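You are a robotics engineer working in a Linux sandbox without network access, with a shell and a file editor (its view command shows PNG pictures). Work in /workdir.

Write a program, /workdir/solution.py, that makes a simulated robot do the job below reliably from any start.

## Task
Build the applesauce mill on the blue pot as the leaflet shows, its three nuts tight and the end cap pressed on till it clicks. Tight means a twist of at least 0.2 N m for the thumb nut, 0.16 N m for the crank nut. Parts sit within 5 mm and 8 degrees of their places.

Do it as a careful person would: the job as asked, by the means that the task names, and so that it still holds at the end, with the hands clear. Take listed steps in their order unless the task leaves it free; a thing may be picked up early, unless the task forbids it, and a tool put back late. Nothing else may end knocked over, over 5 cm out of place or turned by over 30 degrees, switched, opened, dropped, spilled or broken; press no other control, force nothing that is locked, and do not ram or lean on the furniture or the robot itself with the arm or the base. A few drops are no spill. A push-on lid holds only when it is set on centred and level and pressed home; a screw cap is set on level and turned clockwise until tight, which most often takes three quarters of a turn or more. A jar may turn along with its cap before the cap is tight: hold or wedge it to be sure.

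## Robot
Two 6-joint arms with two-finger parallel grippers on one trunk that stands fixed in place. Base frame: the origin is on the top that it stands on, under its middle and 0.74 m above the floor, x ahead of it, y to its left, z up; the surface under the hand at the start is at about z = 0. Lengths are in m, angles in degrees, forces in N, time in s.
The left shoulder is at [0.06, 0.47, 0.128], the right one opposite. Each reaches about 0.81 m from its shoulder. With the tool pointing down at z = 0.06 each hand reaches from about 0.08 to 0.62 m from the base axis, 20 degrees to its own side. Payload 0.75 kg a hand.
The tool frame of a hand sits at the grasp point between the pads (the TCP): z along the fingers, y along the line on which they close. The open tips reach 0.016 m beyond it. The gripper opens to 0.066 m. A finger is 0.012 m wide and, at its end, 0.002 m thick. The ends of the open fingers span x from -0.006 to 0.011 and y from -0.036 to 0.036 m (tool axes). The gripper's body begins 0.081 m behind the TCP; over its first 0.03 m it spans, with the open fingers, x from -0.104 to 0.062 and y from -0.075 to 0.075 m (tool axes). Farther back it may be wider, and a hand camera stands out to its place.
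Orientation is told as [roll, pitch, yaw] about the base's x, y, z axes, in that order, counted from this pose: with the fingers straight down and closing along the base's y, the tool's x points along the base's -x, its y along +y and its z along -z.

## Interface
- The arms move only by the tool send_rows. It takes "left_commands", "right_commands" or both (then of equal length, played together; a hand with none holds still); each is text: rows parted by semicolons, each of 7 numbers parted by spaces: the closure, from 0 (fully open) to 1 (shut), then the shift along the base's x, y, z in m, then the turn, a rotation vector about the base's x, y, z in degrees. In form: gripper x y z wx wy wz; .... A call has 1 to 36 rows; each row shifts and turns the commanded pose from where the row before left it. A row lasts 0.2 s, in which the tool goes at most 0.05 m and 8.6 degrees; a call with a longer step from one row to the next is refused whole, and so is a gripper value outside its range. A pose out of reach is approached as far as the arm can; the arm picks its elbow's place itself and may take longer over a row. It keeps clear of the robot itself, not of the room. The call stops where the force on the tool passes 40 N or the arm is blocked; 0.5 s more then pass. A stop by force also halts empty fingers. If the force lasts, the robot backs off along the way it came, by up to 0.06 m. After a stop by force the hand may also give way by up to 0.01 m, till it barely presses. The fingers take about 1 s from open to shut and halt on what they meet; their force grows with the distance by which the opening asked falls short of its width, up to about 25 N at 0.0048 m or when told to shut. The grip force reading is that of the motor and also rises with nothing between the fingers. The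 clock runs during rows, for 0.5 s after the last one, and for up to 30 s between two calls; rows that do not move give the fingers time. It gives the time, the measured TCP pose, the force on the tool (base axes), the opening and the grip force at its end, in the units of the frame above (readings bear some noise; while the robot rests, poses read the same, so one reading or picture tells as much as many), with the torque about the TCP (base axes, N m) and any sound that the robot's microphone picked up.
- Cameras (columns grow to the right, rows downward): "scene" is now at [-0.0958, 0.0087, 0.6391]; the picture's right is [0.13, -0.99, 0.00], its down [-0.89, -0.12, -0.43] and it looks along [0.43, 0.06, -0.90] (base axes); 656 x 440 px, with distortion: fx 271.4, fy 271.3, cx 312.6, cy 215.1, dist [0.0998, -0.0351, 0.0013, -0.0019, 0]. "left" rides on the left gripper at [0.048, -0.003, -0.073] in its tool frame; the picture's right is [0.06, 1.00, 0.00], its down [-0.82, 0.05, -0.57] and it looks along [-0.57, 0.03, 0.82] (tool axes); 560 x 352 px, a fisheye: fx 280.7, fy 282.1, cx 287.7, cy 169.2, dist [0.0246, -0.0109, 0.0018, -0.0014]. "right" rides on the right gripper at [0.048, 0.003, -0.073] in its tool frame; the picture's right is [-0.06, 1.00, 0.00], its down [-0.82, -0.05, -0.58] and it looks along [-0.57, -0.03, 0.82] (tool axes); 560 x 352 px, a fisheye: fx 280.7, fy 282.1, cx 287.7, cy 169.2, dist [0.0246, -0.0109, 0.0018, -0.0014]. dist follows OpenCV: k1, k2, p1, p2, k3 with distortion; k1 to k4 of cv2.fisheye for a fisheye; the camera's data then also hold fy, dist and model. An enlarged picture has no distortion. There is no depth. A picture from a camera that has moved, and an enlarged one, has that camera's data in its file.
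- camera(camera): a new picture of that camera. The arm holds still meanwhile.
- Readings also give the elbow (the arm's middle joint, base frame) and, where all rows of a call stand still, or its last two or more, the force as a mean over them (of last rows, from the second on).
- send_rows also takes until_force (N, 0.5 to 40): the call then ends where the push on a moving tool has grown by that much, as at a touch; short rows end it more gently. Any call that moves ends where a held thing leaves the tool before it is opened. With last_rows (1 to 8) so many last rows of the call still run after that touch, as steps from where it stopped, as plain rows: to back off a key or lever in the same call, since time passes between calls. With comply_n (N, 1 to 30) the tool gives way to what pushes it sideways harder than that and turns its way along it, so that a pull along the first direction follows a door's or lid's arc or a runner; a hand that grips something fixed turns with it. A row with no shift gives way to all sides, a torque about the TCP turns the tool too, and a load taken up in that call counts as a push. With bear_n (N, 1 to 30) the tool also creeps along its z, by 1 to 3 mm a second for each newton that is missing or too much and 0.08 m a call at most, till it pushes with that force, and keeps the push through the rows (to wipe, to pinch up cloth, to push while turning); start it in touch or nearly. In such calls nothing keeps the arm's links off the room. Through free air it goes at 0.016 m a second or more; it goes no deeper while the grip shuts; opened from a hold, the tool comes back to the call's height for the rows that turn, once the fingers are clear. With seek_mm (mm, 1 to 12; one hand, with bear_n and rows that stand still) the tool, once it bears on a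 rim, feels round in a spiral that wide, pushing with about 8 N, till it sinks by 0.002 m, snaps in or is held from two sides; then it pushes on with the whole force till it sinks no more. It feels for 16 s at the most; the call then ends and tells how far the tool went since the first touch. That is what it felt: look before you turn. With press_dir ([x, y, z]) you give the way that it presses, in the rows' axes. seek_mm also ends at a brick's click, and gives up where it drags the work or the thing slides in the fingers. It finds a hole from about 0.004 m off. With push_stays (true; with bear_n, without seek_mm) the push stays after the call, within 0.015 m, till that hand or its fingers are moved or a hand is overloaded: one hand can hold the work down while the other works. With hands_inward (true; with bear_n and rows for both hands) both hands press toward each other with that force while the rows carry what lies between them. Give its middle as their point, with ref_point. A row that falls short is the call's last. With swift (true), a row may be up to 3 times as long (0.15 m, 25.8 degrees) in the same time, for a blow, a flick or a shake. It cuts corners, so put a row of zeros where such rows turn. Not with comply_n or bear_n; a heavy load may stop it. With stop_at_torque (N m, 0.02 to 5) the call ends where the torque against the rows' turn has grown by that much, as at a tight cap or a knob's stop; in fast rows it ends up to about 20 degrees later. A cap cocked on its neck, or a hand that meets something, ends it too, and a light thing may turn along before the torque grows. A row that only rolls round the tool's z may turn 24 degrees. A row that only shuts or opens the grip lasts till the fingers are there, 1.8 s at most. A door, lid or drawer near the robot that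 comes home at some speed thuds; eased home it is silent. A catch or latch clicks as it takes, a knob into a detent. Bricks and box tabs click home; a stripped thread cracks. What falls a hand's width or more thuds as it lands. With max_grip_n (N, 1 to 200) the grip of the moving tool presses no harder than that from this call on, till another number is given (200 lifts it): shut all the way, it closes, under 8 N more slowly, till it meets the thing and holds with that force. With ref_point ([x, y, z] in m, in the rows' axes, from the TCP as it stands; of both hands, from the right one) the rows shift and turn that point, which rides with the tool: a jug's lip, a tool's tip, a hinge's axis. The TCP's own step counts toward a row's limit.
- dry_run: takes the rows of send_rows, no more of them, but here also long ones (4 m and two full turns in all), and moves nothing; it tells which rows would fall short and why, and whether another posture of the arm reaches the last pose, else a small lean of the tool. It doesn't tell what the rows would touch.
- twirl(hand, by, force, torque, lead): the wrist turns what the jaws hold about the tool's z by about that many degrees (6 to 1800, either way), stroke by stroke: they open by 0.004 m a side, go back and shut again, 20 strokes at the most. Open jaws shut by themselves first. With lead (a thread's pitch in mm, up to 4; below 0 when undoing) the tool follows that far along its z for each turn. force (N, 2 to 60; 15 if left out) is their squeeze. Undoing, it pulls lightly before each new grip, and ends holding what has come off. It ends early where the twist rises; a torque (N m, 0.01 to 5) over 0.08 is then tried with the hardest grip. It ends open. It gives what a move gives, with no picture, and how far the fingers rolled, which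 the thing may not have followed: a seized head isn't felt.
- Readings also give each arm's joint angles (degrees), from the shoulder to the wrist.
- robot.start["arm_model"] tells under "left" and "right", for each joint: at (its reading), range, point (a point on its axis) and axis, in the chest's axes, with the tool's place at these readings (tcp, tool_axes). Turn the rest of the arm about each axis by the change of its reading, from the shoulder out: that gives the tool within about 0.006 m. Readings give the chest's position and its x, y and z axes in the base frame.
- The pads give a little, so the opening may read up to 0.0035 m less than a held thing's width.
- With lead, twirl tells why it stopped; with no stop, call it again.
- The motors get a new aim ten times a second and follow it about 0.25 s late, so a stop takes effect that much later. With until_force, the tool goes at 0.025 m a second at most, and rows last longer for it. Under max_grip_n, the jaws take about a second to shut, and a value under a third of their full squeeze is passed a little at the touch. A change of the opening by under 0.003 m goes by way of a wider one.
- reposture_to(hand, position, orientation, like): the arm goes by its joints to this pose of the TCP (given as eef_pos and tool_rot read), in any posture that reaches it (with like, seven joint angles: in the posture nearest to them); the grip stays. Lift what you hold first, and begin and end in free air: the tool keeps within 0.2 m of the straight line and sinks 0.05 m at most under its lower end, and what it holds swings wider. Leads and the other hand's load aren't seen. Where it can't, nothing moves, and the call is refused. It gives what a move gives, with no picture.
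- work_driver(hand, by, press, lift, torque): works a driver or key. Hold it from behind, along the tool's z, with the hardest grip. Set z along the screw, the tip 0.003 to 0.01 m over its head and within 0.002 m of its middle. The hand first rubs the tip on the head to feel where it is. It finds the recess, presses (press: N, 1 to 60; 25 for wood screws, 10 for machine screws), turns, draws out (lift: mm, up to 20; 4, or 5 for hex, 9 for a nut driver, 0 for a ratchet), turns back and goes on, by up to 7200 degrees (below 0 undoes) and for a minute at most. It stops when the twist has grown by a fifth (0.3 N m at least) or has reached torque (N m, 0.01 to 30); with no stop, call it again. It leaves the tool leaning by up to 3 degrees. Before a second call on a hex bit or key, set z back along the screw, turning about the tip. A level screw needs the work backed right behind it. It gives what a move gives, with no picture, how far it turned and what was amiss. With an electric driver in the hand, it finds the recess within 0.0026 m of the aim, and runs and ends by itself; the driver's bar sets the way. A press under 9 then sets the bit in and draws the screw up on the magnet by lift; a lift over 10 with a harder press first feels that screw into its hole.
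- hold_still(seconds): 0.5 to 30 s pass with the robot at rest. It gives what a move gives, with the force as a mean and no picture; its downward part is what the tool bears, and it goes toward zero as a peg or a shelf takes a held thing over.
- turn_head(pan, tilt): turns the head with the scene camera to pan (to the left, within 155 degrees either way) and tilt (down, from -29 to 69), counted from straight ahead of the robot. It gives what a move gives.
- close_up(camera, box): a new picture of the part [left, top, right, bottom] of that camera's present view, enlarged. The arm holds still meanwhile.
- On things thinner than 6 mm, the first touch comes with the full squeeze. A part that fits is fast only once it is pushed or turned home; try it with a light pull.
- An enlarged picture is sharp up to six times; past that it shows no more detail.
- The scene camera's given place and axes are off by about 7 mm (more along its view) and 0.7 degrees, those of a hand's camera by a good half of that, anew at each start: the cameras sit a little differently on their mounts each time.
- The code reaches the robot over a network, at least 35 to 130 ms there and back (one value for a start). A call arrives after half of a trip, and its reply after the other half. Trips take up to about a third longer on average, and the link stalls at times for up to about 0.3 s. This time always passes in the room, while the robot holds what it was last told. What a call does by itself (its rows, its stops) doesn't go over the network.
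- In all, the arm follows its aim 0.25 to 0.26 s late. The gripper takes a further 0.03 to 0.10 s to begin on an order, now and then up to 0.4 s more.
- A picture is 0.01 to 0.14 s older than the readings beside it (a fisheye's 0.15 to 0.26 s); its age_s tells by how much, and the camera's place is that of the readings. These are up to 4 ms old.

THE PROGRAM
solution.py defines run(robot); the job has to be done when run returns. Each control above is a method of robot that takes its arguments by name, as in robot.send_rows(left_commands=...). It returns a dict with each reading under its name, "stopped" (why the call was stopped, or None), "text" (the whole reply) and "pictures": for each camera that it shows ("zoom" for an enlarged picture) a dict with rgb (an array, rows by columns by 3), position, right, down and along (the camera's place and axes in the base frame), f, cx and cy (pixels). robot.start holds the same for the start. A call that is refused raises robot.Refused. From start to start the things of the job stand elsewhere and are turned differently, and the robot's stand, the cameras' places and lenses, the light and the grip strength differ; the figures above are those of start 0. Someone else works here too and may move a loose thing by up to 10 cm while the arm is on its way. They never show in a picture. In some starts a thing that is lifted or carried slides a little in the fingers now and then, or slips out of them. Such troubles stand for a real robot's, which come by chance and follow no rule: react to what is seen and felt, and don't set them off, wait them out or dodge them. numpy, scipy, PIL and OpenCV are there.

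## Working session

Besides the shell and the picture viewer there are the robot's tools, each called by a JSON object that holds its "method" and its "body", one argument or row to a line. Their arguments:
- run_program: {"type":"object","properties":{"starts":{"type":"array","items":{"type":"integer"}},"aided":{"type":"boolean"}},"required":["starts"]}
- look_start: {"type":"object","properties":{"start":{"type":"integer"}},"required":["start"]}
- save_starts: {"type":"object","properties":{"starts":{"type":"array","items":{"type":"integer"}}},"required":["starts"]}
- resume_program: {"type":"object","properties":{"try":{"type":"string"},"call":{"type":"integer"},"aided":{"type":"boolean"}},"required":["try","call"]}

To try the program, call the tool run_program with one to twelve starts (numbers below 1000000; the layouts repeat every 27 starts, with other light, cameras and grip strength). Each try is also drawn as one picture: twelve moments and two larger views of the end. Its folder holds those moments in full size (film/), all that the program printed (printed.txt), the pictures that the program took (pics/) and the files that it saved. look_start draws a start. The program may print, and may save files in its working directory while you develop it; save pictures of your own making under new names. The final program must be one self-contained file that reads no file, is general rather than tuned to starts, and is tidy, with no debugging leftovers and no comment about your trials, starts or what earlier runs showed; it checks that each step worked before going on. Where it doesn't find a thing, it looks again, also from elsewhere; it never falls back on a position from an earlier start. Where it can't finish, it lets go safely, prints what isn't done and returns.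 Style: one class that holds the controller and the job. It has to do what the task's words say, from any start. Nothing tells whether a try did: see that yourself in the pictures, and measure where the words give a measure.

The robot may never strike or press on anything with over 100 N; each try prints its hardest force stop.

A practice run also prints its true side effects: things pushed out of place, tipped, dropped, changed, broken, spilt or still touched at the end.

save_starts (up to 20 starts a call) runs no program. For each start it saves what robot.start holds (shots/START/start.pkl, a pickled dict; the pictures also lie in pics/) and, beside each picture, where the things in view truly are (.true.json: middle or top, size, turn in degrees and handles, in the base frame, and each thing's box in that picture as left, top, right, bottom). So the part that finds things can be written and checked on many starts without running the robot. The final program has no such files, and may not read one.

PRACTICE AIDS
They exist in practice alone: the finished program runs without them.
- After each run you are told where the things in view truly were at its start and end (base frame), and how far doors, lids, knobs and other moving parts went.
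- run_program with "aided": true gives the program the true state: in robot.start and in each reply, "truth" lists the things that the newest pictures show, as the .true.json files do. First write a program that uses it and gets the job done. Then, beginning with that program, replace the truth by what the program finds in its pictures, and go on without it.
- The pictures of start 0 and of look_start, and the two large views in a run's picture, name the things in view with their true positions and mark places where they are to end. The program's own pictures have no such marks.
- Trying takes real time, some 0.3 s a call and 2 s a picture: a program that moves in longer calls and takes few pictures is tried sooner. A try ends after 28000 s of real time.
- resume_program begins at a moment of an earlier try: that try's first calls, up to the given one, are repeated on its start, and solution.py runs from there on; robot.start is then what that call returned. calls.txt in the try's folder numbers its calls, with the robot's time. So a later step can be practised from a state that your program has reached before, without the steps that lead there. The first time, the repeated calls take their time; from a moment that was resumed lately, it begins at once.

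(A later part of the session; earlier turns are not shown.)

```bash
cd /workdir && sed -n 1,290p src/60_job.py
```

```text
    # ---- Handling ----

    def travel(self, hand, goal):
        self.droop[hand] *= 0.5
        self.follow(hand, self.route(hand, goal), rest=4)

    def park(self, hand):
        side = np.sign(self.shoulder[hand][1])
        goal = self.tool_at(self.shoulder[hand] + (0.2, 0.12 * side, 0.13), 31 * side)
        if norm(step_between(self.where(hand), goal)[:3]) > 0.05:
            self.travel(hand, goal)
            self.reset_aim(hand)

    def other(self, hand):
        return self.HANDS[hand == 'left']

    def use(self, hand):
        self.park(self.other(hand))

    def open_to(self, hand, opening):
        self.closure[hand] = max(0.0, 1 - opening / self.WIDEST)

    def learn_mount(self, hand):
        """The fingers show how the camera sits on the hand."""
        corners = list(itertools.product((-0.025, 0.025), (-0.042, 0.042), (0, 0.02)))
        return self.measure(self.take(hand + ' camera', moved(self.where(hand), corners)), hand)

    def settle(self, hand, goal, tolerance, tries=3):
        for _ in range(tries):
            if norm(step_between(self.where(hand), goal)[:3] * (1, 1, 0.7)) < tolerance:
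                break
            self.follow(hand, self.line(self.where(hand), goal, 0.01), rest=1)

    def near(self, name, distance):
        """The thing and the things round it, the large ones first."""
        names = [n for n in self.things() if n in ('pot', 'holder', *self.PARTS) and norm((self.where(n) - self.where(name))[:2, 3]) < distance]
        return sorted(names, key=lambda n: -len(self.skins[n]))

    def drawn_up(self, hand, tool, height):
        """The tool drawn up by a height, within the plane between its fingers."""
        way = (0, 0, 1) - tool[2, 1] * tool[:3, 1]
        return self.raised(hand, shift(*way[:2] * height / way[2]) @ tool, tool[2, 3] + height)

    def headroom(self, name, grasp):
        """How far the open fingers have to rise from a grasp to be clear of the part."""
        points = self.skins[name] - moved(grasp, self.PAD)
        return points[norm(points[:, :2], axis=1) < 0.02, 2].max(initial=0) + 0.012

    def withdraw(self, hand):
        """Draws the hand up till its fingers and its load are clear of all that is under them."""
        tool = self.where(hand)
        points = moved(tool, np.vstack([self.load(hand), self.skin(self.shape(hand)[:6], 0.006)]))
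        rise = (np.maximum(self.relief()[2][self.cells(points)], 0) - points[:, 2]).max() + 0.015
        if rise > 0:
            self.follow(hand, self.line(tool, self.drawn_up(hand, tool, rise), 0.007))

    def pick(self, hand, name, grasp):
        clear = self.headroom(name, grasp)

        def over(height):
            return self.drawn_up(hand, self.where(name) @ grasp, height)

        def check(*view):
            if not self.look(hand + ' camera', name, *view)[name]:
                self.lose(name)
                raise Mishap(f'the {name} is not where it was')

        self.use(hand)
        self.open_to(hand, self.WIDEST)
        self.travel(hand, self.raised(hand, over(clear + 0.01) @ shift(z=-0.05)))
        self.loosen(self.chain(name)[-1], 0.03 * self.leeway(self.chain(name)[-1]))
        check(0.04, self.near(name, 0.12))
        self.open_to(hand, self.gap(name))
        self.follow(hand, self.line(self.where(hand), over(clear + 0.003), 0.015), rest=3)
        check()
        self.settle(hand, over(clear - 0.003), 0.003, 2)
        self.settle(hand, over(0.002), 0.001, 1)
        self.settle(hand, over(0), 0.001)
        self.closure[hand] = 1.0
        self.send(hand, [])
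        self.origin[name] = self.where(name)
        self.attach(name, hand)
        self.loosen(name, spread((0.7, 1.5, 0.7), (2, 2, 2 if self.PARTS[name].period else 0)), grasp @ shift(*self.PAD))
        tool = self.where(hand)
        self.follow(hand, self.line(tool, self.raised(hand, tool, tool[2, 3] + 0.028), 0.007), rest=3)
        if self.empty(hand) or not self.look(hand + ' camera', name)[name]:
            raise Mishap(f'the {name} is not in the fingers')

    def empty(self, hand):
        return self.opening[hand] < 0.0008

    def release(self, hand, name, parent):
        rise = self.headroom(name, self.where(hand, name)) + 0.02
        self.open_to(hand, self.gap(name))
        self.attach(name, parent)
        self.send(hand, [], rest=1)
        self.follow(hand, self.line(self.where(hand), self.drawn_up(hand, self.where(hand), rise), 0.01), rest=3)

    def mill(self):
        return [name for name in ('pot', *self.PARTS) if name in self.local and 'pot' in self.chain(name)]

    def unsettle(self):
        """Work on the mill shifts its parts within their play."""
        self.loosen('pot', spread((1, 1, 0), (0, 0, 0.2)))
        for name in self.mill()[1:]:
            part, T = self.PARTS[name], self.local[name]
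            play = {'collar': 1, 'bowl': 0.8, 'sieve': 0.7, 'spring': 1.2, 'grip': 0.5}.get(name, 0.3)
            turn = {'bowl': 2, 'spindle': 5, 'paddle': 2.5, 'bar': 0.3, 'crank': 2.5}.get(name, 0.1)
            tilt = {'spindle': 1.2, 'paddle': 1.5, 'washer': 2, 'bush': 1, 'crank': 2, 'grip': 1, 'cap': 2}.get(name, 0.2)
            kept = np.array([name in ('collar', 'bowl', 'sieve')] * 2 + [name in (*self.TORQUES, 'cap')])
            rest = pose((0, 0, bearing(T[:, 0])), np.where(kept, T[:3, 3], np.multiply(part.seat, MM)))
            if name in ('spindle', 'crank'):
                rest[:3, :3] = T[:3, :3]
            self.add_frame(name, part.base, rest, spread((play, play, 1 if kept[2] else 0.4), (tilt, tilt, turn)))

    def carrying(self, hand, name, height):
        """The tool's pose that puts the held part at a height in mm over its seat."""
        return self.where('seat') @ shift(z=height * MM) @ self.where(hand, name)

    def offset(self, name):
        """Where the part is, counted from its seat: three lengths in mm and three angles."""
        return step_between(np.eye(4), self.where(name, 'seat')) / (MM, MM, MM, 1, 1, 1)

    def landmarks(self):
        """The parts of the mill whose edges are plain enough to steer by, the plainest first."""
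        names = set(self.mill()) - ({'collar', 'sieve', 'spring'} if 'paddle' in self.mill() else set())
        return sorted(names, key=lambda n: (n != 'bar', n == 'pot', -len(self.skins[n])))

    def watch(self, hand, name, margin):
        if self.parent[name] == hand:
            self.loosen(name, self.leeway(name) * 0.003)
        return self.look(hand + ' camera', name, margin, self.landmarks())

    def view_share(self, hand, tool, points):
        """The share of these points that the hand's camera would see from a pose, past the fingers and their load."""
        camera, points = hand + ' camera', moved(self.where(hand) @ inv(tool), points)
        pixels = self.project(self.lens[camera], moved(inv(self.where(camera)), points))
        others = [name for name in (*self.HANDS, *self.things()) if hand not in self.chain(name)]
        return (self.inside(self.lens[camera], pixels) & self.in_sight(points, camera, others)).mean()

    def vantage(self, hand, name, height, thrift):
        """The pose near the one over the seat in which the part hides least of what it is to go on."""
        part, relief, load = self.PARTS[name], self.relief()[[2, 2, 2, 3, 4]], self.load(hand)
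        points = self.skins[part.base]
        points = points[(points[:, 2] > points[:, 2].max() - 0.012) & (norm((points - np.multiply(part.seat, MM))[:, :2], axis=1) < 0.1)]
        points = moved(self.where(part.base), self.random.choice(points, 150)) + self.random.normal(0, 0.002, (150, 3))
        over, views = self.carrying(hand, name, height), []
        for distance, a in [(0, 0), *itertools.product((0.012, 0.022, 0.04, 0.06), range(0, 360, 45))]:
            tool = self.raised(hand, shift(*spin(a + bearing(over[:, 1]))[:2, 0] * distance) @ over)
            views.append((self.view_share(hand, tool, points) - thrift * distance
                          - 0.004 * self.strain(hand, tool, self.opening[hand], 0, relief, load), tool))
        return max(views, key=lambda view: view[0])[1]

    def sight(self, hand, name):
        """Holds the part near its place and looks at both."""
        entry = self.PARTS[name].entry
        self.travel(hand, self.vantage(hand, name, entry + 30, 4))
        views = [self.watch(hand, name, 0.08)]
        self.follow(hand, self.line(self.where(hand), self.vantage(hand, name, entry + 16, 12), 0.01))
        views += [self.look('scene camera', name, 0.04, self.landmarks()), self.watch(hand, name, 0.045)]
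        for thing in (name, self.landmarks()[0]):
            if self.empty(hand) or not any(view[thing] for view in views):
                raise Mishap(f'the {thing} is not where it should be')
        if self.joint_room(self.posture(hand, self.as_read(hand, self.carrying(hand, name, entry + 8))))[3:].min() < -2:
            raise Mishap(f'the {name} sits askew in the fingers')

    def line_up(self, hand, name, height):
        """Brings the part exactly over its seat, just above a height."""
        for above in (10, 7, 5, 3.5, 2.5, 2, 2):
            self.follow(hand, self.line(self.where(hand), self.carrying(hand, name, height + above), 0.008), rest=1)
            offset = self.offset(name)
            if above < 6 and norm(offset[:2]) + abs(offset[5]) * (name == 'bar') < 0.6:
                break

    def sink(self, hand, name, end):
        """Lowers the part toward a height over its seat, till it is there or sinks no more."""
        for stride in itertools.chain((5, 7), itertools.repeat(9)):
            height = self.offset(name)[2]
            goal = max(height - stride, end - 3)
            self.follow(hand, self.line(self.where(hand), self.carrying(hand, name, goal), 0.0046), False, rest=1)
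            now = self.offset(name)[2]
            if now < end + 0.7 or (now > height - 1.5 and stride > 5):
                return

    def insert(self, hand, name, height, end):
        """Lowers the held part from a height over its seat. Where it catches, it is lifted and tried a little aside."""
        for attempt in range(16):
            if attempt % 3 == 0 and height > self.PARTS[name].entry - 3:
                self.sight(hand, name)
            seat, size = self.local['seat'], np.sqrt(attempt // 2 * (1 + self.setbacks))
            turn = size * (-1) ** attempt * {'bar': 0.3, 'paddle': 3.5, 'crank': 3.5}.get(name, 0)
            self.local['seat'] = seat @ spin(137 * attempt) @ shift(0.6 * size * MM) @ spin(turn - 137 * attempt)
            self.line_up(hand, name, height)
            self.sink(hand, name, end)
            self.local['seat'] = seat
            self.unsettle()
            self.watch(hand, name, 0.04)
            height = self.offset(name)[2]
            if height < end + 3.5 or self.clicked:
                return
            self.follow(hand, self.line(self.where(hand), shift(z=0.008) @ self.where(hand), 0.004), False, rest=1)
        raise Mishap(f'the {name} does not go onto its seat')

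    def seats(self, name):
        """The poses on its base that a part may take."""
        part = self.PARTS[name]
        seat = shift(*np.multiply(part.seat, MM))
        if name == 'bowl':
            seat = seat @ spin(self.outward('pot') + 90 - self.heading('collar'))
        elif name == 'crank':
            seat = seat @ spin(90 * round((self.heading('paddle') - self.heading('spindle')) / 90))
        step = 15 if not part.period or name == 'spindle' else 90 if name == 'paddle' else 180
        return [seat @ spin(a) for a in range(0, 360, step)]

    def heading(self, name):
        return bearing(self.where(name)[:, 0])

    def outward(self, name):
        """The bearing of a thing from the left shoulder."""
        return bearing(self.where(name)[:3, 3] - self.shoulder['left'])

    def relay_spot(self, name):
        """A free place on the table that both hands reach, and the part's turn there."""
        heights, best = self.relief(but=[name])[0], []
        free, tall, known = (cv2.distanceTransform(mask.astype(np.uint8), cv2.DIST_L2, 5) * self.CELL
                             for mask in (heights < 0, heights < 0.06, self.unknown == 0))
        for x, y, a in itertools.product(np.arange(0.08, 0.45, 0.015), np.arange(-0.2, 0.2, 0.015),
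                                         range(0, self.PARTS[name].period or 1, 30)):
            place = pose((0, 0, a), (x, y, 0))
            cells = self.cells(moved(place, self.skins[name][::9]))
            reach = {hand: norm((place[:3, 3] - self.shoulder[hand])[:2]) for hand in self.HANDS}
            if free[cells].min() > 0.012:
                best.append((min(free[cells].min(), known[cells].min() + 0.01, 0.04) + 0.3 * min(tall[self.cells(place[None, :3, 3])][0], 0.1)
                             - max(0, reach['left'] - 0.55) - 0.3 * max(0, reach['right'] - 0.55), len(best), place))
        return [place for _, _, place in sorted(best, reverse=True)]

    def set_down(self, hand, name, place):
        self.travel(hand, shift(z=0.025) @ place @ self.where(hand, name))
        self.look(hand + ' camera', name)
        for z in (0.006, -0.003):
            goal = shift(z=z) @ place @ self.where(hand, name)
            self.follow(hand, self.line(self.where(hand), goal, 0.005), z > 0, rest=1)
        self.release(hand, name, None)
        T = self.where(name)
        self.add_frame(name, None, pose((0, 0, bearing(T[:, 0])), (*T[:2, 3], 0)), spread((2, 2, 0.2), (0.3, 0.3, 2)))

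    def put_back(self, hand, name):
        """Sets a part down where the hand can, however it holds it, and leaves it to be found afresh."""
        places, relief, period = [self.origin[name]], self.relief(), self.PARTS[name].period
        if name != 'spindle':
            places += [place @ spin(a) for place in places + self.relay_spot(name)[:60:4] for a in range(0, 360, period or 30)]
        self.origin[name] = min(places, key=lambda place: self.strain(
            hand, place @ self.where(hand, name), self.gap(name), 0.03, relief))
        self.set_down(hand, name, self.origin[name])
        self.park(hand)
        self.forget(name)

    def relay(self, name, ends=None):
        """Puts a part down in the table's middle, where the left hand can take it on to one of the ends."""
        part, moves = self.PARTS[name], [(np.inf, None, None, None)]
        tilts = np.add(self.TILTS, 5 * (self.setbacks % 3))
        for place in self.relay_spot(name)[:40:4] if name != 'spindle' else ():
            places = [place @ spin(a) for a in range(0, 360, part.period or 15)]
            onward = self.best_move('left', name, [place], ends or places, (part.entry + 12) * MM, self.tilts(name)[:2])[0]
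            moves += [(move[0] + onward, *move[1:]) for move in
                      (self.best_move(hand, name, [self.where(name)], places, 0.03, tilts) for hand in self.HANDS)]
        cost, hand, grasp, place = min(moves, key=lambda move: move[0])
        if cost < np.inf:
            self.pick(hand, name, grasp)
            self.set_down(hand, name, place)
        return cost < np.inf

    def make_room(self):
        """Sets those parts aside that the finished mill would keep the hands from."""
        for name in [name for name in self.near('pot', 0.25) if name in list(self.PARTS)[2:]]:
            self.add_frame('finished mill', 'pot', np.eye(4), spread(0, 0))
            relief = self.relief(but=[name, 'bowl'])
            self.forget('finished mill')
            picks = [self.options(hand, name, [self.where(name)], 0.03, self.TILTS, relief) for hand in self.HANDS]
            if min(cost for cost, _, _ in itertools.chain(*picks)) > 18:
                self.relay(name)

    def tilts(self, name):
        """The tilts with which a part may be fitted: a nut is held upright, ready to be turned."""
        return self.TILTS[:1 if name in self.TORQUES else None]

    def fetch(self, name):
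        """Gets the part into the hand that is to fit it, if need be by way of the table's middle. Gives that hand."""
        part = self.PARTS[name]
```

```bash
cd /workdir && sed -n 290,540p src/60_job.py; cat dev.py
```

```text
        part = self.PARTS[name]
        hands, rise = self.HANDS if name in ('collar', 'bowl', 'spindle') else ['left'], (part.entry + 12) * MM
        for relayed in (False, True):
            ends = [self.where(part.base) @ seat for seat in self.seats(name)]
            moves = [self.best_move(hand, name, [self.where(name)], ends, rise, self.tilts(name)) for hand in hands]
            cost, hand, grasp, end = min(moves, key=lambda move: move[0])
            easy = cost < np.inf and (len(hands) == 2 or (lean(grasp) > 160 and cost < 60))
            if easy or relayed or not self.relay(name, ends):
                break
        if cost == np.inf:
            raise Mishap(f'no hand can bring the {name} to the mill')
        self.add_frame('seat', part.base, inv(self.where(part.base)) @ end, spread(0, 0))
        self.pick(hand, name, grasp)
        return hand

    def add_part(self, name):
        for thing in ('pot', name):
            if thing not in self.local:
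                self.locate(thing)
        if name in self.mill():
            return self.inspect(name)
        hand, height = self.parent[name] if self.parent[name] in self.HANDS else self.fetch(name), self.PARTS[name].entry
        self.clicked = False
        if name in ('washer', 'bush'):
            # Once they are on the spindle, these parts draw it to the middle, where the bar's hole is.
            self.insert(hand, name, height, 13)
            self.attach('seat', 'bar' if name == 'bush' else 'bowl')
            seat, height = self.local['seat'], 10
            self.add_frame('seat', self.parent['seat'], pose((0, 0, bearing(seat[:, 0])), (0, 0, seat[2, 3])), spread(0, 0))
        self.insert(hand, name, height, self.THREAD if name in self.TORQUES else 0)
        self.release(hand, name, self.PARTS[name].base)
        if name == 'crank':
            # Till its nut is on, the crank hangs down toward its pin.
            self.local[name] = self.local[name] @ pose((0, 8, 0))
        self.loosen(name, spread(1, 1.5))
        self.inspect(name, self.watch(hand, name, 0.04)[name])

    def inspect(self, name, seen=False):
        """Makes sure that a part which has been let go sits in its place."""
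        if not (seen and name in (*self.TORQUES, 'cap')):
            for hand in self.HANDS:
                self.park(hand)
            seen = self.look('scene camera', name, 0.05, self.landmarks())[name] is not False or seen
        if not seen:
            self.lose(name)
            raise Mishap(f'the {name} is not on the mill')
        self.unsettle()

    # ---- Turning things about their axes, with the left hand upright ----

    def grip_on_axis(self, name, pads, roll):
        """Grips a part of the mill at a height in mm, with the last joint at an angle and the arm relaxed."""
        def over(height):
            point = moved(self.where(name), (0, 0, (pads + height) * MM))
            return self.tool_at(point, self.outward(name) - roll) @ shift(self.PAD[0])

        self.open_to('left', self.gap(name) + 0.002)
        if norm(step_between(self.where('left'), over(0))[:2]) > 0.01:
            self.travel('left', self.raised('left', over(40)))
        else:
            self.roll('left', self.posture('left', self.as_read('left', over(0)))[5] - self.aim['left'][5], 23)
        if step_between(over(0), self.where('left'))[2] > 0.012:
            self.watch('left', name, 0.04)
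            self.settle('left', over(18), 0.002)
            self.settle('left', over(6), 0.002)
        self.unsettle()
        if not self.watch('left', name, 0.03)[name]:
            raise Mishap(f'the {name} is not between the fingers')
        self.settle('left', over(0), 0.001)
        self.closure['left'] = 1.0
        self.relax('left')
        if self.empty('left'):
            raise Mishap(f'the fingers miss the {name}')

    def let_go(self, name, rise=0.0):
        self.relax('left')
        self.open_to('left', self.gap(name) + 0.002)
        self.send('left', [], rest=1)
        if rise:
            self.follow('left', self.line(self.where('left'), self.drawn_up('left', self.where('left'), rise), 0.01))

    def revolve(self, name, heading):
        """Turns the bar with the bowl, or the crank by its nut, to a heading."""
        handle, base = 'crank nut' if name == 'crank' else name, self.PARTS[name].base
        for _ in range(4):
            angle = wrapped(heading - self.heading(name))
            if abs(angle) < 4:
                return
            self.use('left')
            roll = np.clip(angle / 2 + wrapped(self.outward(name) - self.heading(name) - angle / 2, 180), -160, 160)
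            self.grip_on_axis(handle, self.PARTS[handle].pads[0] + 1, roll)
            angle = roll - np.clip(roll - wrapped(heading - self.heading(name)), -160, 160)
            self.roll('left', -angle, 5)
            self.local[base] = self.local[base] @ spin(angle)
            self.let_go(handle, 0.04)
            self.unsettle()
            self.watch('left', name, 0.04)
        raise Mishap(f'the {name} does not turn')

    def align(self, name):
        """Turns the bar, or the crank, into line with the pot's handles, as the leaflet draws them."""
        near, line = (self.heading('bar'), 'pot') if name == 'bar' else (self.outward('bar') + 180, 'bar')
        self.revolve(name, near + wrapped(self.heading(line) - near, 180))

    def pin_hold(self):
        """How the right hand stops the crank from turning: nearly level, under the left hand, with the pin in its fork."""
        return self.tool_at((0.054, 0, 0.03), 180, 80)

    def hold_crank(self):
        relief, axis = self.relief(but=['crank']), shift(*self.where('crank')[:3, 3])

        def strain(heading):
            tools = [axis @ spin(heading) @ self.pin_hold() @ shift(z=-back) for back in (0, 0.06)]
            return sum(min(self.strain('right', tool, 0.03, 0.04, relief), 500) for tool in tools)

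        self.revolve('crank', min(range(0, 360, 5), key=strain))
        self.use('right')
        self.open_to('right', 0.05)
        self.travel('right', shift(z=0.015) @ self.where('crank') @ self.pin_hold() @ shift(z=-0.05))
        for back in (0.025, 0):
            self.watch('right', 'crank', 0.05)
            self.settle('right', self.where('crank') @ self.pin_hold() @ shift(z=-back), 0.002)
        self.open_to('right', 0.011)
        self.send('right', [], rest=1)

    def free_crank(self):
        self.use('right')
        self.open_to('right', 0.04)
        self.send('right', [], rest=1)
        self.follow('right', self.line(self.where('right'), self.where('right') @ shift(z=-0.06), 0.01))

    def screw_down(self, name):
        """Runs a nut down in long strokes, then turns it step by step till it is tight, with a third to spare."""
        part, goal, idle = self.PARTS[name], 1.35 * self.TORQUES[name], [0.05]
        for _ in range(14):
            self.grip_on_axis(name, 9 - 0.4 * self.thread[name], -150)
            height = min(self.thread[name], self.local[name][2, 3] / MM - part.seat[2] + 1.2)
            turned, torque = np.clip(360 * (height - 0.6), 0, 300), 0
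            self.thread[name] = max(height - 300 / 360, 0)
            if turned:
                idle.append(self.roll('left', turned, 18))
            while turned < 300 and self.opening['left'] > (part.width - 2.5) * MM:
                step = np.clip(60 * (goal - torque), 2.5, 15)
                turned, torque = turned + step, self.roll('left', step, 8) - np.median(idle)
                if torque > goal:
                    torque = np.mean([self.roll('left', 0, 1) for _ in range(3)]) - np.median(idle)
                if torque > goal:
                    return self.let_go(name, 0.04)
            self.let_go(name)
        raise Mishap(f'the {name} does not get tight')

    def tighten(self, name):
        if name == 'crank nut':
            self.hold_crank()
        self.screw_down(name)
        self.unsettle()
        self.watch('left', name, 0.05)
        if name == 'crank nut':
            self.free_crank()

    def press_cap(self):
        """Presses the cap on, no harder than it takes to hear it click."""
        if not self.clicked:
            self.grip_on_axis('cap', 7, wrapped(self.outward('cap') - self.heading('crank'), 180))
            start, down = self.where('left'), -self.where('crank')[:3, 2]
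            for depth in np.arange(0.003, 0.026, 0.002):
                if not self.clicked:
                    self.follow('left', [shift(*down * depth) @ start], False, rest=1)
            self.let_go('cap', 0.04)
            self.unsettle()
            self.watch('left', 'cap', 0.06)
        if not self.clicked:
            raise Mishap('the cap does not click')

    # ---- The job ----

    def recover(self, for_good=False):
        """After a mishap: gets the hands clear, puts back what they still hold, and looks at the mill afresh."""
        self.note(self.robot.hold_still(seconds=1))
        for hand in self.HANDS:
            if self.held(hand) and self.empty(hand):
                self.lose(self.held(hand)[0])
            self.droop[hand][:] = 0
            self.aim[hand] = self.aim[hand] - self.lead(hand)
            if not self.held(hand):
                self.open_to(hand, self.opening[hand] + 0.012)
                self.send(hand, [])
            self.reset_aim(hand)
            self.withdraw(hand)
            for name in self.held(hand):
                if for_good or name != 'spindle':
                    self.put_back(hand, name)
            self.park(hand)
        if 'pot' in self.local:
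            self.unsettle()
            top = [name for name in self.mill() if name in ('pot', 'collar', 'bowl')][-1]
            shifts = [shift(x, y) for x, y in itertools.product(np.arange(-0.1, 0.11, 0.05), repeat=2)]
            self.refind(self.take('scene camera', self.around(top, 0.1)), top, 'pot', shifts, spread((20, 20, 0), (0, 0, 5)))
            self.look('scene camera', top, 0.04, self.landmarks())

    def persist(self, step, *arguments):
        """Does a step, and after a mishap does it over. Tells whether it got done."""
        for self.setbacks in range(6):
            try:
                if self.setbacks:
                    self.recover()
                step(*arguments)
                return True
            except Exception as problem:
                self.report(problem)
        return False

    @staticmethod
    def report(problem):
        print(f'Setback: {problem}.')

    def steps(self):
        """The job's steps, each as a description, a method and its arguments."""
        yield 'find the parts', self.survey
        for name in self.PARTS:
            yield f'fit the {name}', self.add_part, name
            if name == 'collar':
                yield 'make room round the pot', self.make_room
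            if name in self.TORQUES:
                yield f'tighten the {name}', self.tighten, name
            if name == 'second thumb nut':
                yield "line the bar up with the pot's handles", self.align, 'bar'
            if name == 'crank nut':
                yield 'line the crank up with the bar', self.align, 'crank'
        yield 'press the cap on', self.press_cap
        yield 'leave the crank in line with the bar', self.align, 'crank'

    def build(self):
        steps, undone = list(self.steps()), []
        while steps:
            description, step, *arguments = steps.pop(0)
            if not self.persist(step, *arguments):
                undone.append(description)
                self.persist(self.recover, True)
                if step not in (self.align, self.make_room):
                    undone, steps = undone + [later[0] for later in steps], []
        for hand in self.HANDS:
            self.persist(self.park, hand)
        print('Not done: ' + '; '.join(undone) + '.' if undone else 'The mill is built.')


def run(robot):
    MillBuilder(robot).build()
import sys,pickle,time,os; sys.path.insert(0,'/workdir')
from mill import *
np.set_printoptions(precision=2,suppress=True,linewidth=200)
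NAMES={'enamel pot':'pot','pot collar':'collar','mill bowl':'bowl','sieve disc':'sieve','spindle':'spindle','spindle holder':'holder','sweep paddle':'paddle','spring':'spring','thrust washer':'washer','bridge bar':'bar','bearing bush':'bush','crank':'crank','wooden grip':'grip','thumb nut':'first thumb nut','crank nut':'crank nut','end cap':'cap'}
def truth_poses(truth):
    out={}
    for t in truth:
        n=NAMES.get(t['name'])
        if not n: continue
        if n in out: n='second thumb nut'
        T=shift(*t['centre'][:2],t['foot_top_z'][0])@spin(t['yaw'])
        out[n]=T@shift(-.0301) if n=='crank' else T
    return out
def overlay(m,pic,founds,label=''):
    im=cv2.cvtColor(np.clip(pic['rgb']*min(3,235/np.percentile(pic['rgb'],99)),0,255).astype(np.uint8),cv2.COLOR_RGB2BGR)
    for i,(n,f) in enumerate(founds):
        if f is None: continue
        for p,s in zip(f['pixels'],f['support']):
            cv2.circle(im,(int(round(p[0]*8)),int(round(p[1]*8))),6,(0,255,0) if s>.4 else (255,0,255),-1,cv2.LINE_AA,3)
        t='%s q%.2f s%.1f'%(n,f['quality'],f['surprise'])
        cv2.putText(im,t,(4,34+16*i),0,.5,(0,0,0),3); cv2.putText(im,t,(4,34+16*i),0,.5,(0,255,255),1)
    cv2.putText(im,label,(4,16),0,.5,(0,0,0),3); cv2.putText(im,label,(4,16),0,.5,(255,255,255),1)
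    return im

class Counted:
    def __init__(self,robot,owner,n=0): self._r=robot; self._o=owner; self.n=n; self.start=robot.start; self.Refused=robot.Refused; self.truth={}; self.seen={}; self.t=0; self.wall={}
    def __getattr__(self,k):
        f=getattr(self._r,k)
        def g(**kw):
            t=time.time(); r=f(**kw); self.n+=1; self.wall[k]=self.wall.get(k,0)+time.time()-t
            if r.get('truth'): self.truth=r['truth']
            for t in self.truth:
                o=self.seen.get((t['name'],0,0,0)); n=NAMES.get(t['name'])
                if o and n and norm(np.subtract(o['centre'],t['centre']))>.006 and max(t['foot_top_z'][0],o['foot_top_z'][0])<.002 and self._o.parent.get(n) not in('left','right'): self._o.log('MOVED',n,o['centre'],t['centre'],t['tilt'])
                self.seen[t['name'],*np.round(t['centre'],2)*('thumb' in t['name'])]=t
            self.t=r.get('time_s',self.t)
            if k not in('camera','close_up','dry_run'):
                extra=[l for l in r['text'].split('\n') if l and not l.startswith(('left_','right_','time_s','chest','head pan','truth','left joints allow','right joints allow'))]
                extra=[l for l in extra if not l.startswith(('Done','All '))or len(l)>40]
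                if r['stopped'] or extra: self._o.log('   TEXT',k,r['stopped'],extra)
            return r
        return g
class Dev(MillBuilder):
    def __init__(self,robot,state=None):
        self.f=open('log.txt','w',buffering=1); self.pic=None; os.makedirs('ov',exist_ok=True); os.makedirs('st',exist_ok=True); self.t0=time.time(); self.watching=None; self.ctx={}
        if state:
            st=pickle.load(open('/workdir/runs/'+state,'rb'))
            class R: start=pickle.load(open('/workdir/shots/0/start.pkl','rb'))
            super().__init__(R); self.robot=Counted(robot,self,st.pop('n')); self.__dict__.update(st)
        else: super().__init__(Counted(robot,self))
    def log(self,*a): print('%d %.0f'%(self.robot.n,self.robot.t),*a,file=self.f)
    def state(self,but=()): return dict({k:v for k,v in self.__dict__.items() if k not in ('f','pic','fs','robot','skins','body','finger','t0','random',*but)},n=self.robot.n)
    def save(self,tag,**ctx):
        self.ctx=ctx; pickle.dump(self.state(),open('st/%s.pkl'%tag.replace(' ','_'),'wb')); self.log('SAVE',tag,'wall %.0f'%(time.time()-self.t0))
    def flush(self):
        if self.pic is not None:
            cv2.imwrite('ov/%04d.jpg'%self.pic['n'],overlay(self,self.pic,self.fs,'%d %s'%(self.pic['n'],self.pic['camera'])))
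            self.log(' PIC',self.pic['n'],self.pic['camera'][:5],'; '.join('%s q%.2f s%.1f n%d'%(n,f['quality'],f['surprise'],len(f['pixels'])) for n,f in self.fs if f))
        self.pic=None
    def take(self,camera,points=None):
        self.flush(); self.pic=super().take(camera,points); self.fs=[]
        if self.pic:
            self.pic['n']=self.robot.n
            pickle.dump(dict(self.state(('lens','unknown')),pic={k:(cv2.imencode('.jpg',v,[1,97])[1] if k=='rgb' else v) for k,v in self.pic.items() if k!='smooth'}),open('st/p%04d.pkl'%self.robot.n,'wb'))
        return self.pic
    def fit(self,*a,**k):
        f=super().fit(*a,**k); self.tried=getattr(self,'tried',[])[-3:]+[f]; return f
    def learn(self,name,within,information,pull):
        self.used=next((f for f in getattr(self,'tried',[]) if f and f['information'] is information),None); super().learn(name,within,information,pull)
    def measure(self,pic,name,**k):
        self.tried=[]; self.used=None; r=super().measure(pic,name,**k); f=self.used or (self.tried or [None])[0]
        self.fs.append((name+('' if r else '!')+('*' if self.used and f is not self.tried[0] else ''),f)); self.tried=[]; self.used=None; return r
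    def look(self,*a,**k):
        r=super().look(*a,**k); self.flush(); self.off(); return r
    def off(self,*a):
        if self.watching: self.log('    off',self.offset(self.watching),*a)
    def follow(self,hand,tools,*a,**k):
        pre=(self.aim[hand].copy(),self.posture(hand,self.read[hand]),[self.posture(hand,self.as_read(hand,t)) for t in tools],self.droop[hand].copy())
        r=super().follow(hand,tools,*a,**k)
        pickle.dump((self.robot.n,hand,*pre,self.aim[hand].copy(),self.posture(hand,self.read[hand]),(a or [k.get('free',True)])[0],self.held(hand),r[hand+'_ft_force'],r[hand+'_ft_torque']),open('moves.pkl','ab'))
        if tools: self.log('  mv',hand[0],len(tools),'err',(step_between(tools[-1],self.where(hand))[:3]*1e3).round(1),'lead',self.lead(hand).round(1),'F',r[hand+'_ft_force'],'op',r[hand+'_opening'],*(['off',self.offset(self.watching).round(1)] if self.watching else []))
        return r
    def show_truth(self,names):
        for t in self.robot.truth:
            n=NAMES.get(t['name'])
            if n in names or (n and 'thumb' in n and 'second thumb nut' in names): self.log('TRUE',n,t['centre'],'yaw',t['yaw'],'tilt',t['tilt'],t['foot_top_z'],'| est',(self.where(n)[:3,3]*1e3).round(1),'yaw %.1f tilt %.1f'%(bearing(self.where(n)[:,0]),lean(self.where(n))))
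    def pick(self,hand,name,grasp):
        self.log('PICK',name,hand,'tilt %.0f'%(180-lean(grasp))); super().pick(hand,name,grasp)
        self.log('HELD',name,step_between(inv(grasp),self.where(name,hand))*[1e3,1e3,1e3,1,1,1],self.opening[hand])
    def insert(self,hand,name,*a):
        if self.watching!=name: self.save('held '+name,hand=hand,name=name)
        self.watching=name; return super().insert(hand,name,*a)
    def roll(self,hand,angle,pace):
        t=super().roll(hand,angle,pace); self.log('  roll %.0f to %.0f T %.2f'%(angle,self.aim[hand][5],t),'lead',self.lead(hand).round(1),self.opening[hand]); return t
    def tighten(self,name):
        self.save('tighten '+name); super().tighten(name); self.log('DONE tight',name); self.show_truth(self.mill())
    def revolve(self,name,heading):
        self.save('revolve '+name); self.log('REVOLVE',name,round(self.heading(name)),round(heading)); super().revolve(name,heading)
    def line_up(self,*a):
        self.log('LINE',a[1],round(a[2],1)); return super().line_up(*a)
    def add_part(self,name):
        self.save('before '+name); super().add_part(name)
    def inspect(self,name,*a):
        try: super().inspect(name,*a)
        finally: self.watching=None
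        self.show_truth(self.mill())
    def survey(self):
        super().survey(); self.check_survey()
    def report(self,problem):
        import traceback; self.flush(); self.watching=None; self.log('MISHAP',repr(problem)); self.save('mishap %d'%self.robot.n); traceback.print_exc(file=self.f)
        self.mishaps=getattr(self,'mishaps',0)+1
        if self.mishaps>9: raise SystemExit
    def press_cap(self):
        self.save('press'); super().press_cap(); self.log('DONE click'); self.show_truth(self.mill())
    def refind(self,picture,name,frame,*a,**k):
        b=self.local[frame]; t=time.time(); super().refind(picture,name,frame,*a,**k)
        if time.time()-t>.7 or b is not self.local[frame]: self.log('REFIND',name,(untwist(inv(b)@self.local[frame])*[1e3,1e3,1e3,57,57,57])[[0,1,5]].round(),'%.1fs'%(time.time()-t))
    def claim(self,camera,name,guess):
        self.tried=[]; r=super().claim(camera,name,guess); f=max(filter(None,self.tried[-2 if name=='crank' else -1:]),key=lambda f:f['quality'],default=None)
        self.log('CLAIM',name,guess[:2,3],r,f and 'q%.2f c%.2f'%(f['quality'],self.miscolour(self.pic,name,f['pose'])))
        self.fs.append((name+('' if r else '!'),f)); self.flush(); return r
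    def check_survey(self):
        TP=truth_poses(list(self.robot.seen.values())); bad=[]
        for n,T in TP.items():
            if n not in self.local: bad.append(n+' MISSING'); continue
            e=min(norm((self.where(n)-X)[:2,3]) for k,X in TP.items() if k[-9:]==n[-9:]); p=self.PARTS[n].period if n!='pot' else 180
            a=abs(wrapped(bearing(T[:,0])-bearing(self.where(n)[:,0]),p)) if p else 0
            if e>.02 or a>8: bad.append('%s %.0fmm %.0fdeg'%(n,e*1e3,a))
        self.log('SURVEY',bad,[self.where(n)[:2,3] if n in self.local else None for n in self.SOUGHT[:2]],'wall %.0f'%(time.time()-self.t0))
        r=self.relief()[0]; im=np.dstack([np.clip(r*800+80,0,255)*(r>=0)]*3); im[...,2]+=self.unknown*3000; cv2.imwrite('map.png',im.clip(0,255).astype(np.uint8)[300:70:-1,430:70:-1])
    def aided_start(self):
        import json
        for h in self.HANDS: self.learn_mount(h)
        for h in self.HANDS: self.park(h)
        self.note(self.robot.turn_head(pan=4,tilt=57)); p=self.take('scene camera')
        self.add_frame('scene camera',None,self.given_pose(p),spread((6,6,10),.7))
        TP=truth_poses(self.robot.truth); TP['holder']=TP['spindle']@shift(z=-.005)
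        from t_plan import LF
        S=int(os.getcwd().split('start')[-1].split('_')[0])
        for n,T in TP.items(): self.add_frame(n,None,T,spread((4,4,.2),(.3,.3,3 if n not in self.PARTS or self.PARTS[n].period else .1)))
        self.add_frame('leaflet',None,shift(*LF[S%27]),spread((15,15,1),(.5,1,1)))
        for n in ('pot','collar','bowl','bar','leaflet'): self.look('scene camera',n,.03,self.near(n,.15))

def load(run,tag,cls=MillBuilder,_base={}):
    import glob
    st=pickle.load(open(glob.glob('/workdir/runs/%s*/st/%s.pkl'%(run,tag if isinstance(tag,str) else 'p%04d'%tag))[0],'rb'))
    if not _base:
        class R: start=pickle.load(open('/workdir/shots/0/start.pkl','rb'))
        _base.update(MillBuilder(R).__dict__)
    m=cls.__new__(cls); m.__dict__.update(_base); m.__dict__.update(st)
    if 'pic' in st:
        m.pic['rgb']=cv2.imdecode(m.pic['rgb'],1); m.pic['smooth']=cv2.GaussianBlur(m.pic['rgb'].astype(np.float32),(0,0),.8)
    return m
```

```bash
cd /workdir && ls runs | tail -30; cat sm.py; python3 sm.py 031 | cut -c1-220
```

```text
019_start124
019_start125
020_start121
021_start121
022_start121
023_start121
024_start121
025_start126
025_start127
025_start128
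025_start129
026_start128
027_start126
027_start127
027_start129
027_start131
028_start141
028_start146
028_start149
028_start153
029_start149
030_start149
031_start135
031_start136
031_start157
031_start159
031_start160
031_start161
031_start168
031_start176
import sys,glob,re
for d in sorted(glob.glob('/workdir/runs/%s*'%sys.argv[1])):
    out=[];last=None;cnt=0
    for l in open(d+'/log.txt'):
        w=l.split(None,3)
        if not l[0].isdigit() or len(w)<4: continue
        k,r=w[2],w[3].strip().replace('first thumb nut','tn1').replace('second thumb nut','tn2')
        if k=='LINE':
            n,h=r.rsplit(' ',1)
            if last==n: cnt+=1
            else: last,cnt,first=n,1,w[0]
            if cnt>1+(n in('washer','bush')):
                t='%s %s x%d@%s'%(first,n,cnt,h)
                if out and out[-1].startswith(first+' '+n+' x'): out[-1]=t
                else: out.append(t)
        elif k=='SURVEY' and (not r.startswith('[]') or w[0]!='35'): out.append(w[0]+' SURVEY '+r.split('[array')[0].split('[None')[0])
        elif k in('MISHAP','MOVED'): out.append(w[0]+' '+k[:3]+' '+r.replace('RuntimeError','')[:90])
        elif k=='TEXT': out.append(w[0]+' '+re.sub(r'send_rows None|hand out of reach, approached as far as the arm can','',r)[:110])
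    print(d.split('/')[-1],'; '.join(out))
031_start135 313 MIS TypeError("Dev.refind() got an unexpected keyword argument 'poor'"); 324 MIS TypeError("Dev.refind() got an unexpected keyword argument 'poor'"); 335 MIS TypeError("Dev.refind() got an unexpected key
031_start136 41 SURVEY [] ; 164 spindle x2@15.6; 346 MIS TypeError("Dev.refind() got an unexpected keyword argument 'poor'"); 357 MIS TypeError("Dev.refind() got an unexpected keyword argument 'poor'"); 369 MIS TypeError
031_start157 35 SURVEY ['bush 21mm 0deg'] ; 67 MIS TypeError("Dev.refind() got an unexpected keyword argument 'poor'"); 78 MIS TypeError("Dev.refind() got an unexpected keyword argument 'poor'"); 89 MIS TypeError("Dev.re
031_start159 316 MIS TypeError("Dev.refind() got an unexpected keyword argument 'poor'"); 327 MIS TypeError("Dev.refind() got an unexpected keyword argument 'poor'"); 338 MIS TypeError("Dev.refind() got an unexpected key
031_start160 326 MIS TypeError("Dev.refind() got an unexpected keyword argument 'poor'"); 337 MIS TypeError("Dev.refind() got an unexpected keyword argument 'poor'"); 348 MIS TypeError("Dev.refind() got an unexpected key
031_start161 191 paddle x2@72.7; 323 MIS TypeError("Dev.refind() got an unexpected keyword argument 'poor'"); 334 MIS TypeError("Dev.refind() got an unexpected keyword argument 'poor'"); 345 MIS TypeError("Dev.refind() g
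031_start168 109 MIS ('the sieve is not where it should be'); 139 send_rows stopped in row 1 (left hand): the held thing left the tool; the commanded pose is now the measured o; 139 MIS ('the left arm was stopped: stoppe
031_start176 84 SURVEY ['washer MISSING'] ; 292 spring x2@69.8; 405 MOV washer [0.097, 0.366, 0.004] [0.061, 0.293, 0.004] 0; 406 MIS ('the washer is not where it was'); 460 MIS TypeError("Dev.refind() got an unexpected 
```

```bash
cd /workdir && cat lg.sh lo.sh ov.py ed.py t_plan.py; grep -n -A14 "PICK sieve" runs/031_start168/log.txt | cut -c1-200 | head -90
```

```text
#!/bin/sh
# lg.sh RUN from to [width]
awk -v a=$2 -v b=$3 '$1>=a && $1<=b' /workdir/runs/$1*/log.txt | grep -v 'None \["[a-z]* joints allow' | sed 's/  */ /g;s/\[ /[/g;s/\. / /g;s/first thumb nut/tn1/g;s/second thumb nut/tn2/g' | cut -c1-${4:-230}
#!/bin/sh
# lo.sh RUN from to: compact log
/workdir/lg.sh $1 $2 $3 400 | sed -E 's/lead \[[^]]*\] F \[[^],]*, [^],]*, ([^]]*)\]/F\1/; s/ n[0-9]+//g; s/^([0-9]+) [0-9]+ /\1 /; s/PIC [0-9]+ //; s/ q0\./ ./g' | grep -vE "TRUE" | cut -c1-${4:-150}
import sys,glob
from mont import mont
d=glob.glob('runs/%s*'%sys.argv[1])[0]; fs=sorted(glob.glob(d+'/ov/*.jpg')); sel=[]
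for a in sys.argv[2].split(','):
    lo,hi=(a.split('-')*2)[:2]; sel+=[f for f in fs if int(lo)<=int(f[-8:-4])<=int(hi)]
n=len(sel); cols=int(sys.argv[3]) if len(sys.argv)>3 else min(n,3) if n<=6 else 4 if n<=12 else 6
mont(sel,cols,'v/a.jpg',min(1,1700/656/cols),['']*n)
def sub(f,a,b,n=1):
    f='/workdir/'+(f if f.endswith('.py') else __import__('glob').glob('/workdir/src/%s*.py'%f)[0][9:]); s=open(f).read(); assert s.count(a)>=1 and (n==0 or s.count(a)==n),(f,a,s.count(a)); open(f,'w').write(s.replace(a,b))
def method(f,name,new):
    """replace (or with new='' delete) a method"""
    import re,glob
    f=glob.glob('/workdir/src/%s*.py'%f)[0]; s=open(f).read()
    m=re.search(r'(    @staticmethod\n)?    def %s\(.*?(?=\n    (def |@|# ----)|\Z)'%name,s,re.S); assert m,name
    open(f,'w').write(s[:m.start()]+(new.strip('\n')+'\n' if new else '')+s[m.end()+(0 if new else 1):])
from dev import *
import json
LF={0:(.53,.08),1:(.5,.15),2:(.56,.12),3:(.535,.08),4:(.54,.1),5:(.52,.1),6:(.565,.17),7:(.52,.01),8:(.497,.093),9:(.565,.08),10:(.493,.075),11:(.555,.15),12:(.52,.13),13:(.51,.04),14:(.545,.08),15:(.585,.12),16:(.52,.06),17:(.56,.08),18:(.55,.11),19:(.5,.14),20:(.52,.02),21:(.58,.1),22:(.565,.1),23:(.565,.13),24:(.515,.09),25:(.535,.08),26:(.54,.1)}
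def world(S,cls=MillBuilder):
    class R: start=pickle.load(open(f'shots/{S}/start.pkl','rb'))
    m=cls(R); TP=truth_poses(json.load(open(f'shots/{S}/pics/000_scene.true.json'))['things'])
    if 'spindle' in TP: TP['holder']=TP['spindle']@shift(z=-.005)
    TP['leaflet']=shift(*LF[S%27])
    for n,T in TP.items(): m.add_frame(n,None,T,spread(1,1))
    return m
if __name__=='__main__':
  for S in map(int,sys.argv[1:]):
    m=world(S); t=time.time(); print(S,end=' ')
    for n,p in m.PARTS.items():
        if n not in m.local: print(n,'MISSING',end=' '); continue
        seat=m.where(p.base)@shift(*np.multiply(p.seat,MM))
        if n=='bowl': seat=pose((0,0,bearing(seat[:3,3]-m.shoulder['left'])+90),seat[:3,3])
        ends=[seat@spin(a) for a in range(0,360,15 if p.period==0 or n=='spindle' else 90 if p.base=='spindle' else 180)]
        tilts=(0,15,30,45,60,-15,-30)
        d=[m.best_move(h,n,[m.where(n)],ends,p.entry*MM+.012,(0,) if 'nut' in n else tilts) for h in (m.HANDS if n in('collar','spindle','bowl') else ['left'])]
        d=min(d,key=lambda x:x[0])
        s='%s%.0f/t%.0f'%(d[1][0],d[0],180-lean(d[2]))
        if d[0]>70:
            pk=min([(o[0],h,180-lean(o[1])) for h in m.HANDS for o in m.options(h,n,[m.where(n)],.03,tilts,m.relief([n]))])
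            pt=min([(o[0],180-lean(o[1])) for o in m.options('left',n,ends,p.entry*MM+.012,(0,) if 'nut' in n else tilts,m.relief([n]))])
            s=('' if d[0]==np.inf else s)+'[%s%.0f/t%.0f>%.0f/t%.0f]'%(pk[1][0],pk[0],pk[2],*pt)
        print(n[:3]+n[-1]+':'+s,end=' ',flush=True)
        m.add_frame(n,None,seat,spread(1,1))
    print('%.0fs'%(time.time()-t))
129:95 106 PICK sieve left tilt 0
130-96 110   mv l 8 err [ 0.3 -0.4  0.3] lead [ 0.1 -0.5  0.4  0.1 -0.1  0.1] F [7.5, 4.1, 2.5] op 0.0661
131-97 110  PIC 97 left  sieve q0.75 s1.3 n355
132-98 112   mv l 4 err [0.1 0.5 1.1] lead [ 0.   0.5  0.3  0.  -0.1 -0.1] F [-1.0, -2.5, 6.5] op 0.034
133-99 112  PIC 99 left  sieve q0.75 s0.9 n385
134-100 114   mv l 1 err [-0.  -0.3 -0.1] lead [-0.2  0.2  0.4 -0.  -0.1 -0.1] F [-0.8, -0.1, 7.6] op 0.034
135-101 115   mv l 2 err [-0.3  0.4 -1.1] lead [-0.1  0.1  0.4  0.1  0.1 -0.1] F [1.7, 0.9, 5.3] op 0.034
136-103 118   mv l 4 err [-1.4 -1.5 -3. ] lead [ 0.2 -0.5 -0.4 -0.1  0.1  0.1] F [2.0, 1.9, -10.4] op 0.0191
137-104 118  PIC 104 left  sieve q0.78 s0.5 n315
138-104 118 HELD sieve [-1.15  0.01  0.47  0.03 -0.37 -0.05] 0.0191
139-104 118 SAVE held sieve wall 176
140-105 124   mv l 23 err [ 0.3 -0.8  2. ] lead [-0.2  1.   0.4 -0.  -0.2 -0.1] F [3.4, -0.6, 3.1] op 0.0189 off [ 0.7 -0.5 42.  -0.2 -0.  -0.2]
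141-106 124  PIC 106 left  bowl q0.64 s0.6 n197; sieve! q0.26 s0.3 n108
142-106 124     off [ 0.91 -0.43 42.15 -0.12 -0.01 -0.24]
143-107 126   mv l 2 err [-0.4 -0.1 -0.2] lead [-0.1  1.   0.2  0.1  0.  -0.1] F [3.2, -1.5, 4.2] op 0.0189 off [-0.2 -0.3 25.8 -0.  -0.1 -0.2]
--
182:126 152 PICK sieve left tilt 0
183-127 161   mv l 28 err [0.3 0.7 1.4] lead [-0.2  1.   0.4  0.1 -0.2 -0.1] F [1.4, -2.9, 4.7] op 0.0659
184-128 161  PIC 128 left  sieve q0.82 s3.0 n390
185-129 163   mv l 4 err [1.2 0.3 0.2] lead [ 0.   0.9  0.4 -0.1 -0.1  0.1] F [0.3, -2.0, 3.4] op 0.0338
186-130 163  PIC 130 left  sieve q0.78 s1.6 n392
187-131 164   mv l 1 err [ 0.5  1.3 -0.4] lead [-0.1  1.   0.1 -0.1  0.   0.1] F [2.2, -3.0, 4.8] op 0.0338
188-132 166   mv l 2 err [-1.3 -0.1 -0.4] lead [-0.2  1.   0.3  0.1 -0.1 -0. ] F [1.8, -3.1, 3.8] op 0.0338
189-133 167   mv l 1 err [-0.1  0.8 -1.7] lead [-0.2  0.8  0.3  0.1 -0.1 -0.1] F [0.3, 1.1, 4.2] op 0.0338
190-134 168   mv l 1 err [ 0.   0.7 -1.7] lead [-0.2 -0.2  0.1  0.1 -0.1 -0.1] F [-0.8, 1.5, -1.1] op 0.0338
191-135 169   mv l 1 err [ 0.   0.6 -1.4] lead [-0.2 -1.  -0.3  0.1  0.1 -0.1] F [-0.2, 2.2, -5.0] op 0.0338
192-137 172   mv l 4 err [-0.3  0.6 -4.8] lead [-0.1 -1.  -0.4  0.1  0.1  0.1] F [0.1, 1.3, -6.8] op 0.02
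193-138 172  PIC 138 left  sieve q0.77 s3.9 n331
194-138 172 HELD sieve [-0.03  0.07  2.97 -0.31 -0.3  -0.01] 0.02
195-138 172 SAVE held sieve wall 233
196-139 173    TEXT send_rows stopped in row 1 (left hand): the held thing left the tool; the commanded pose is now the measured one ['stopped in row 1 (left hand): the held thing left the tool; the c
--
238:150 187 PICK sieve left tilt 0
239-151 194   mv l 25 err [-0.7 -0.1 -0. ] lead [-0.1  0.9  0.4  0.1 -0.2  0.1] F [2.1, -2.3, 4.8] op 0.0661
240-152 194  PIC 152 left  sieve q0.85 s2.3 n360
241-153 196   mv l 4 err [ 0.3 -1.   1.4] lead [ 0.2  1.   0.3 -0.1  0.2  0.1] F [-0.5, -2.1, 5.3] op 0.034
242-154 196  PIC 154 left  sieve q0.82 s1.1 n386
243-155 198   mv l 1 err [ 0.1 -0.1 -0.1] lead [ 0.2  1.   0.4 -0.1 -0.1  0.1] F [0.7, -2.8, 4.6] op 0.034
244-156 199   mv l 2 err [ 0.1 -0.5  0.2] lead [ 0.2  1.   0.4 -0.1  0.   0.1] F [0.1, -3.0, 4.8] op 0.034
245-157 200   mv l 1 err [ 0.2 -0.6 -0.3] lead [ 0.2  0.9  0.4 -0.1 -0.  -0.1] F [1.7, -1.8, 4.5] op 0.034
246-159 203   mv l 4 err [ 0.1  1.7 -5. ] lead [ 0.  -1.  -0.4 -0.   0.2 -0.1] F [-0.7, 1.1, -6.5] op 0.0191
247-160 203  PIC 160 left  sieve q0.72 s0.7 n318
248-160 203 HELD sieve [ 0.25  0.03 -2.    0.15 -0.05 -0.1 ] 0.0191
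249-160 203 SAVE held sieve wall 262
250-161 209   mv l 20 err [ 0.8 -0.   3.4] lead [ 0.1  1.   0.4  0.1 -0.2 -0.1] F [0.1, -1.1, 4.6] op 0.0191 off [ 0.7  0.4 43.4 -0.  -0.1 -0. ]
251-162 209  PIC 162 left  bowl q0.63 s1.1 n190; sieve q0.66 s0.8 n113
252-162 209     off [ 0.68  0.25 43.79 -0.1   0.09  0.09]
```

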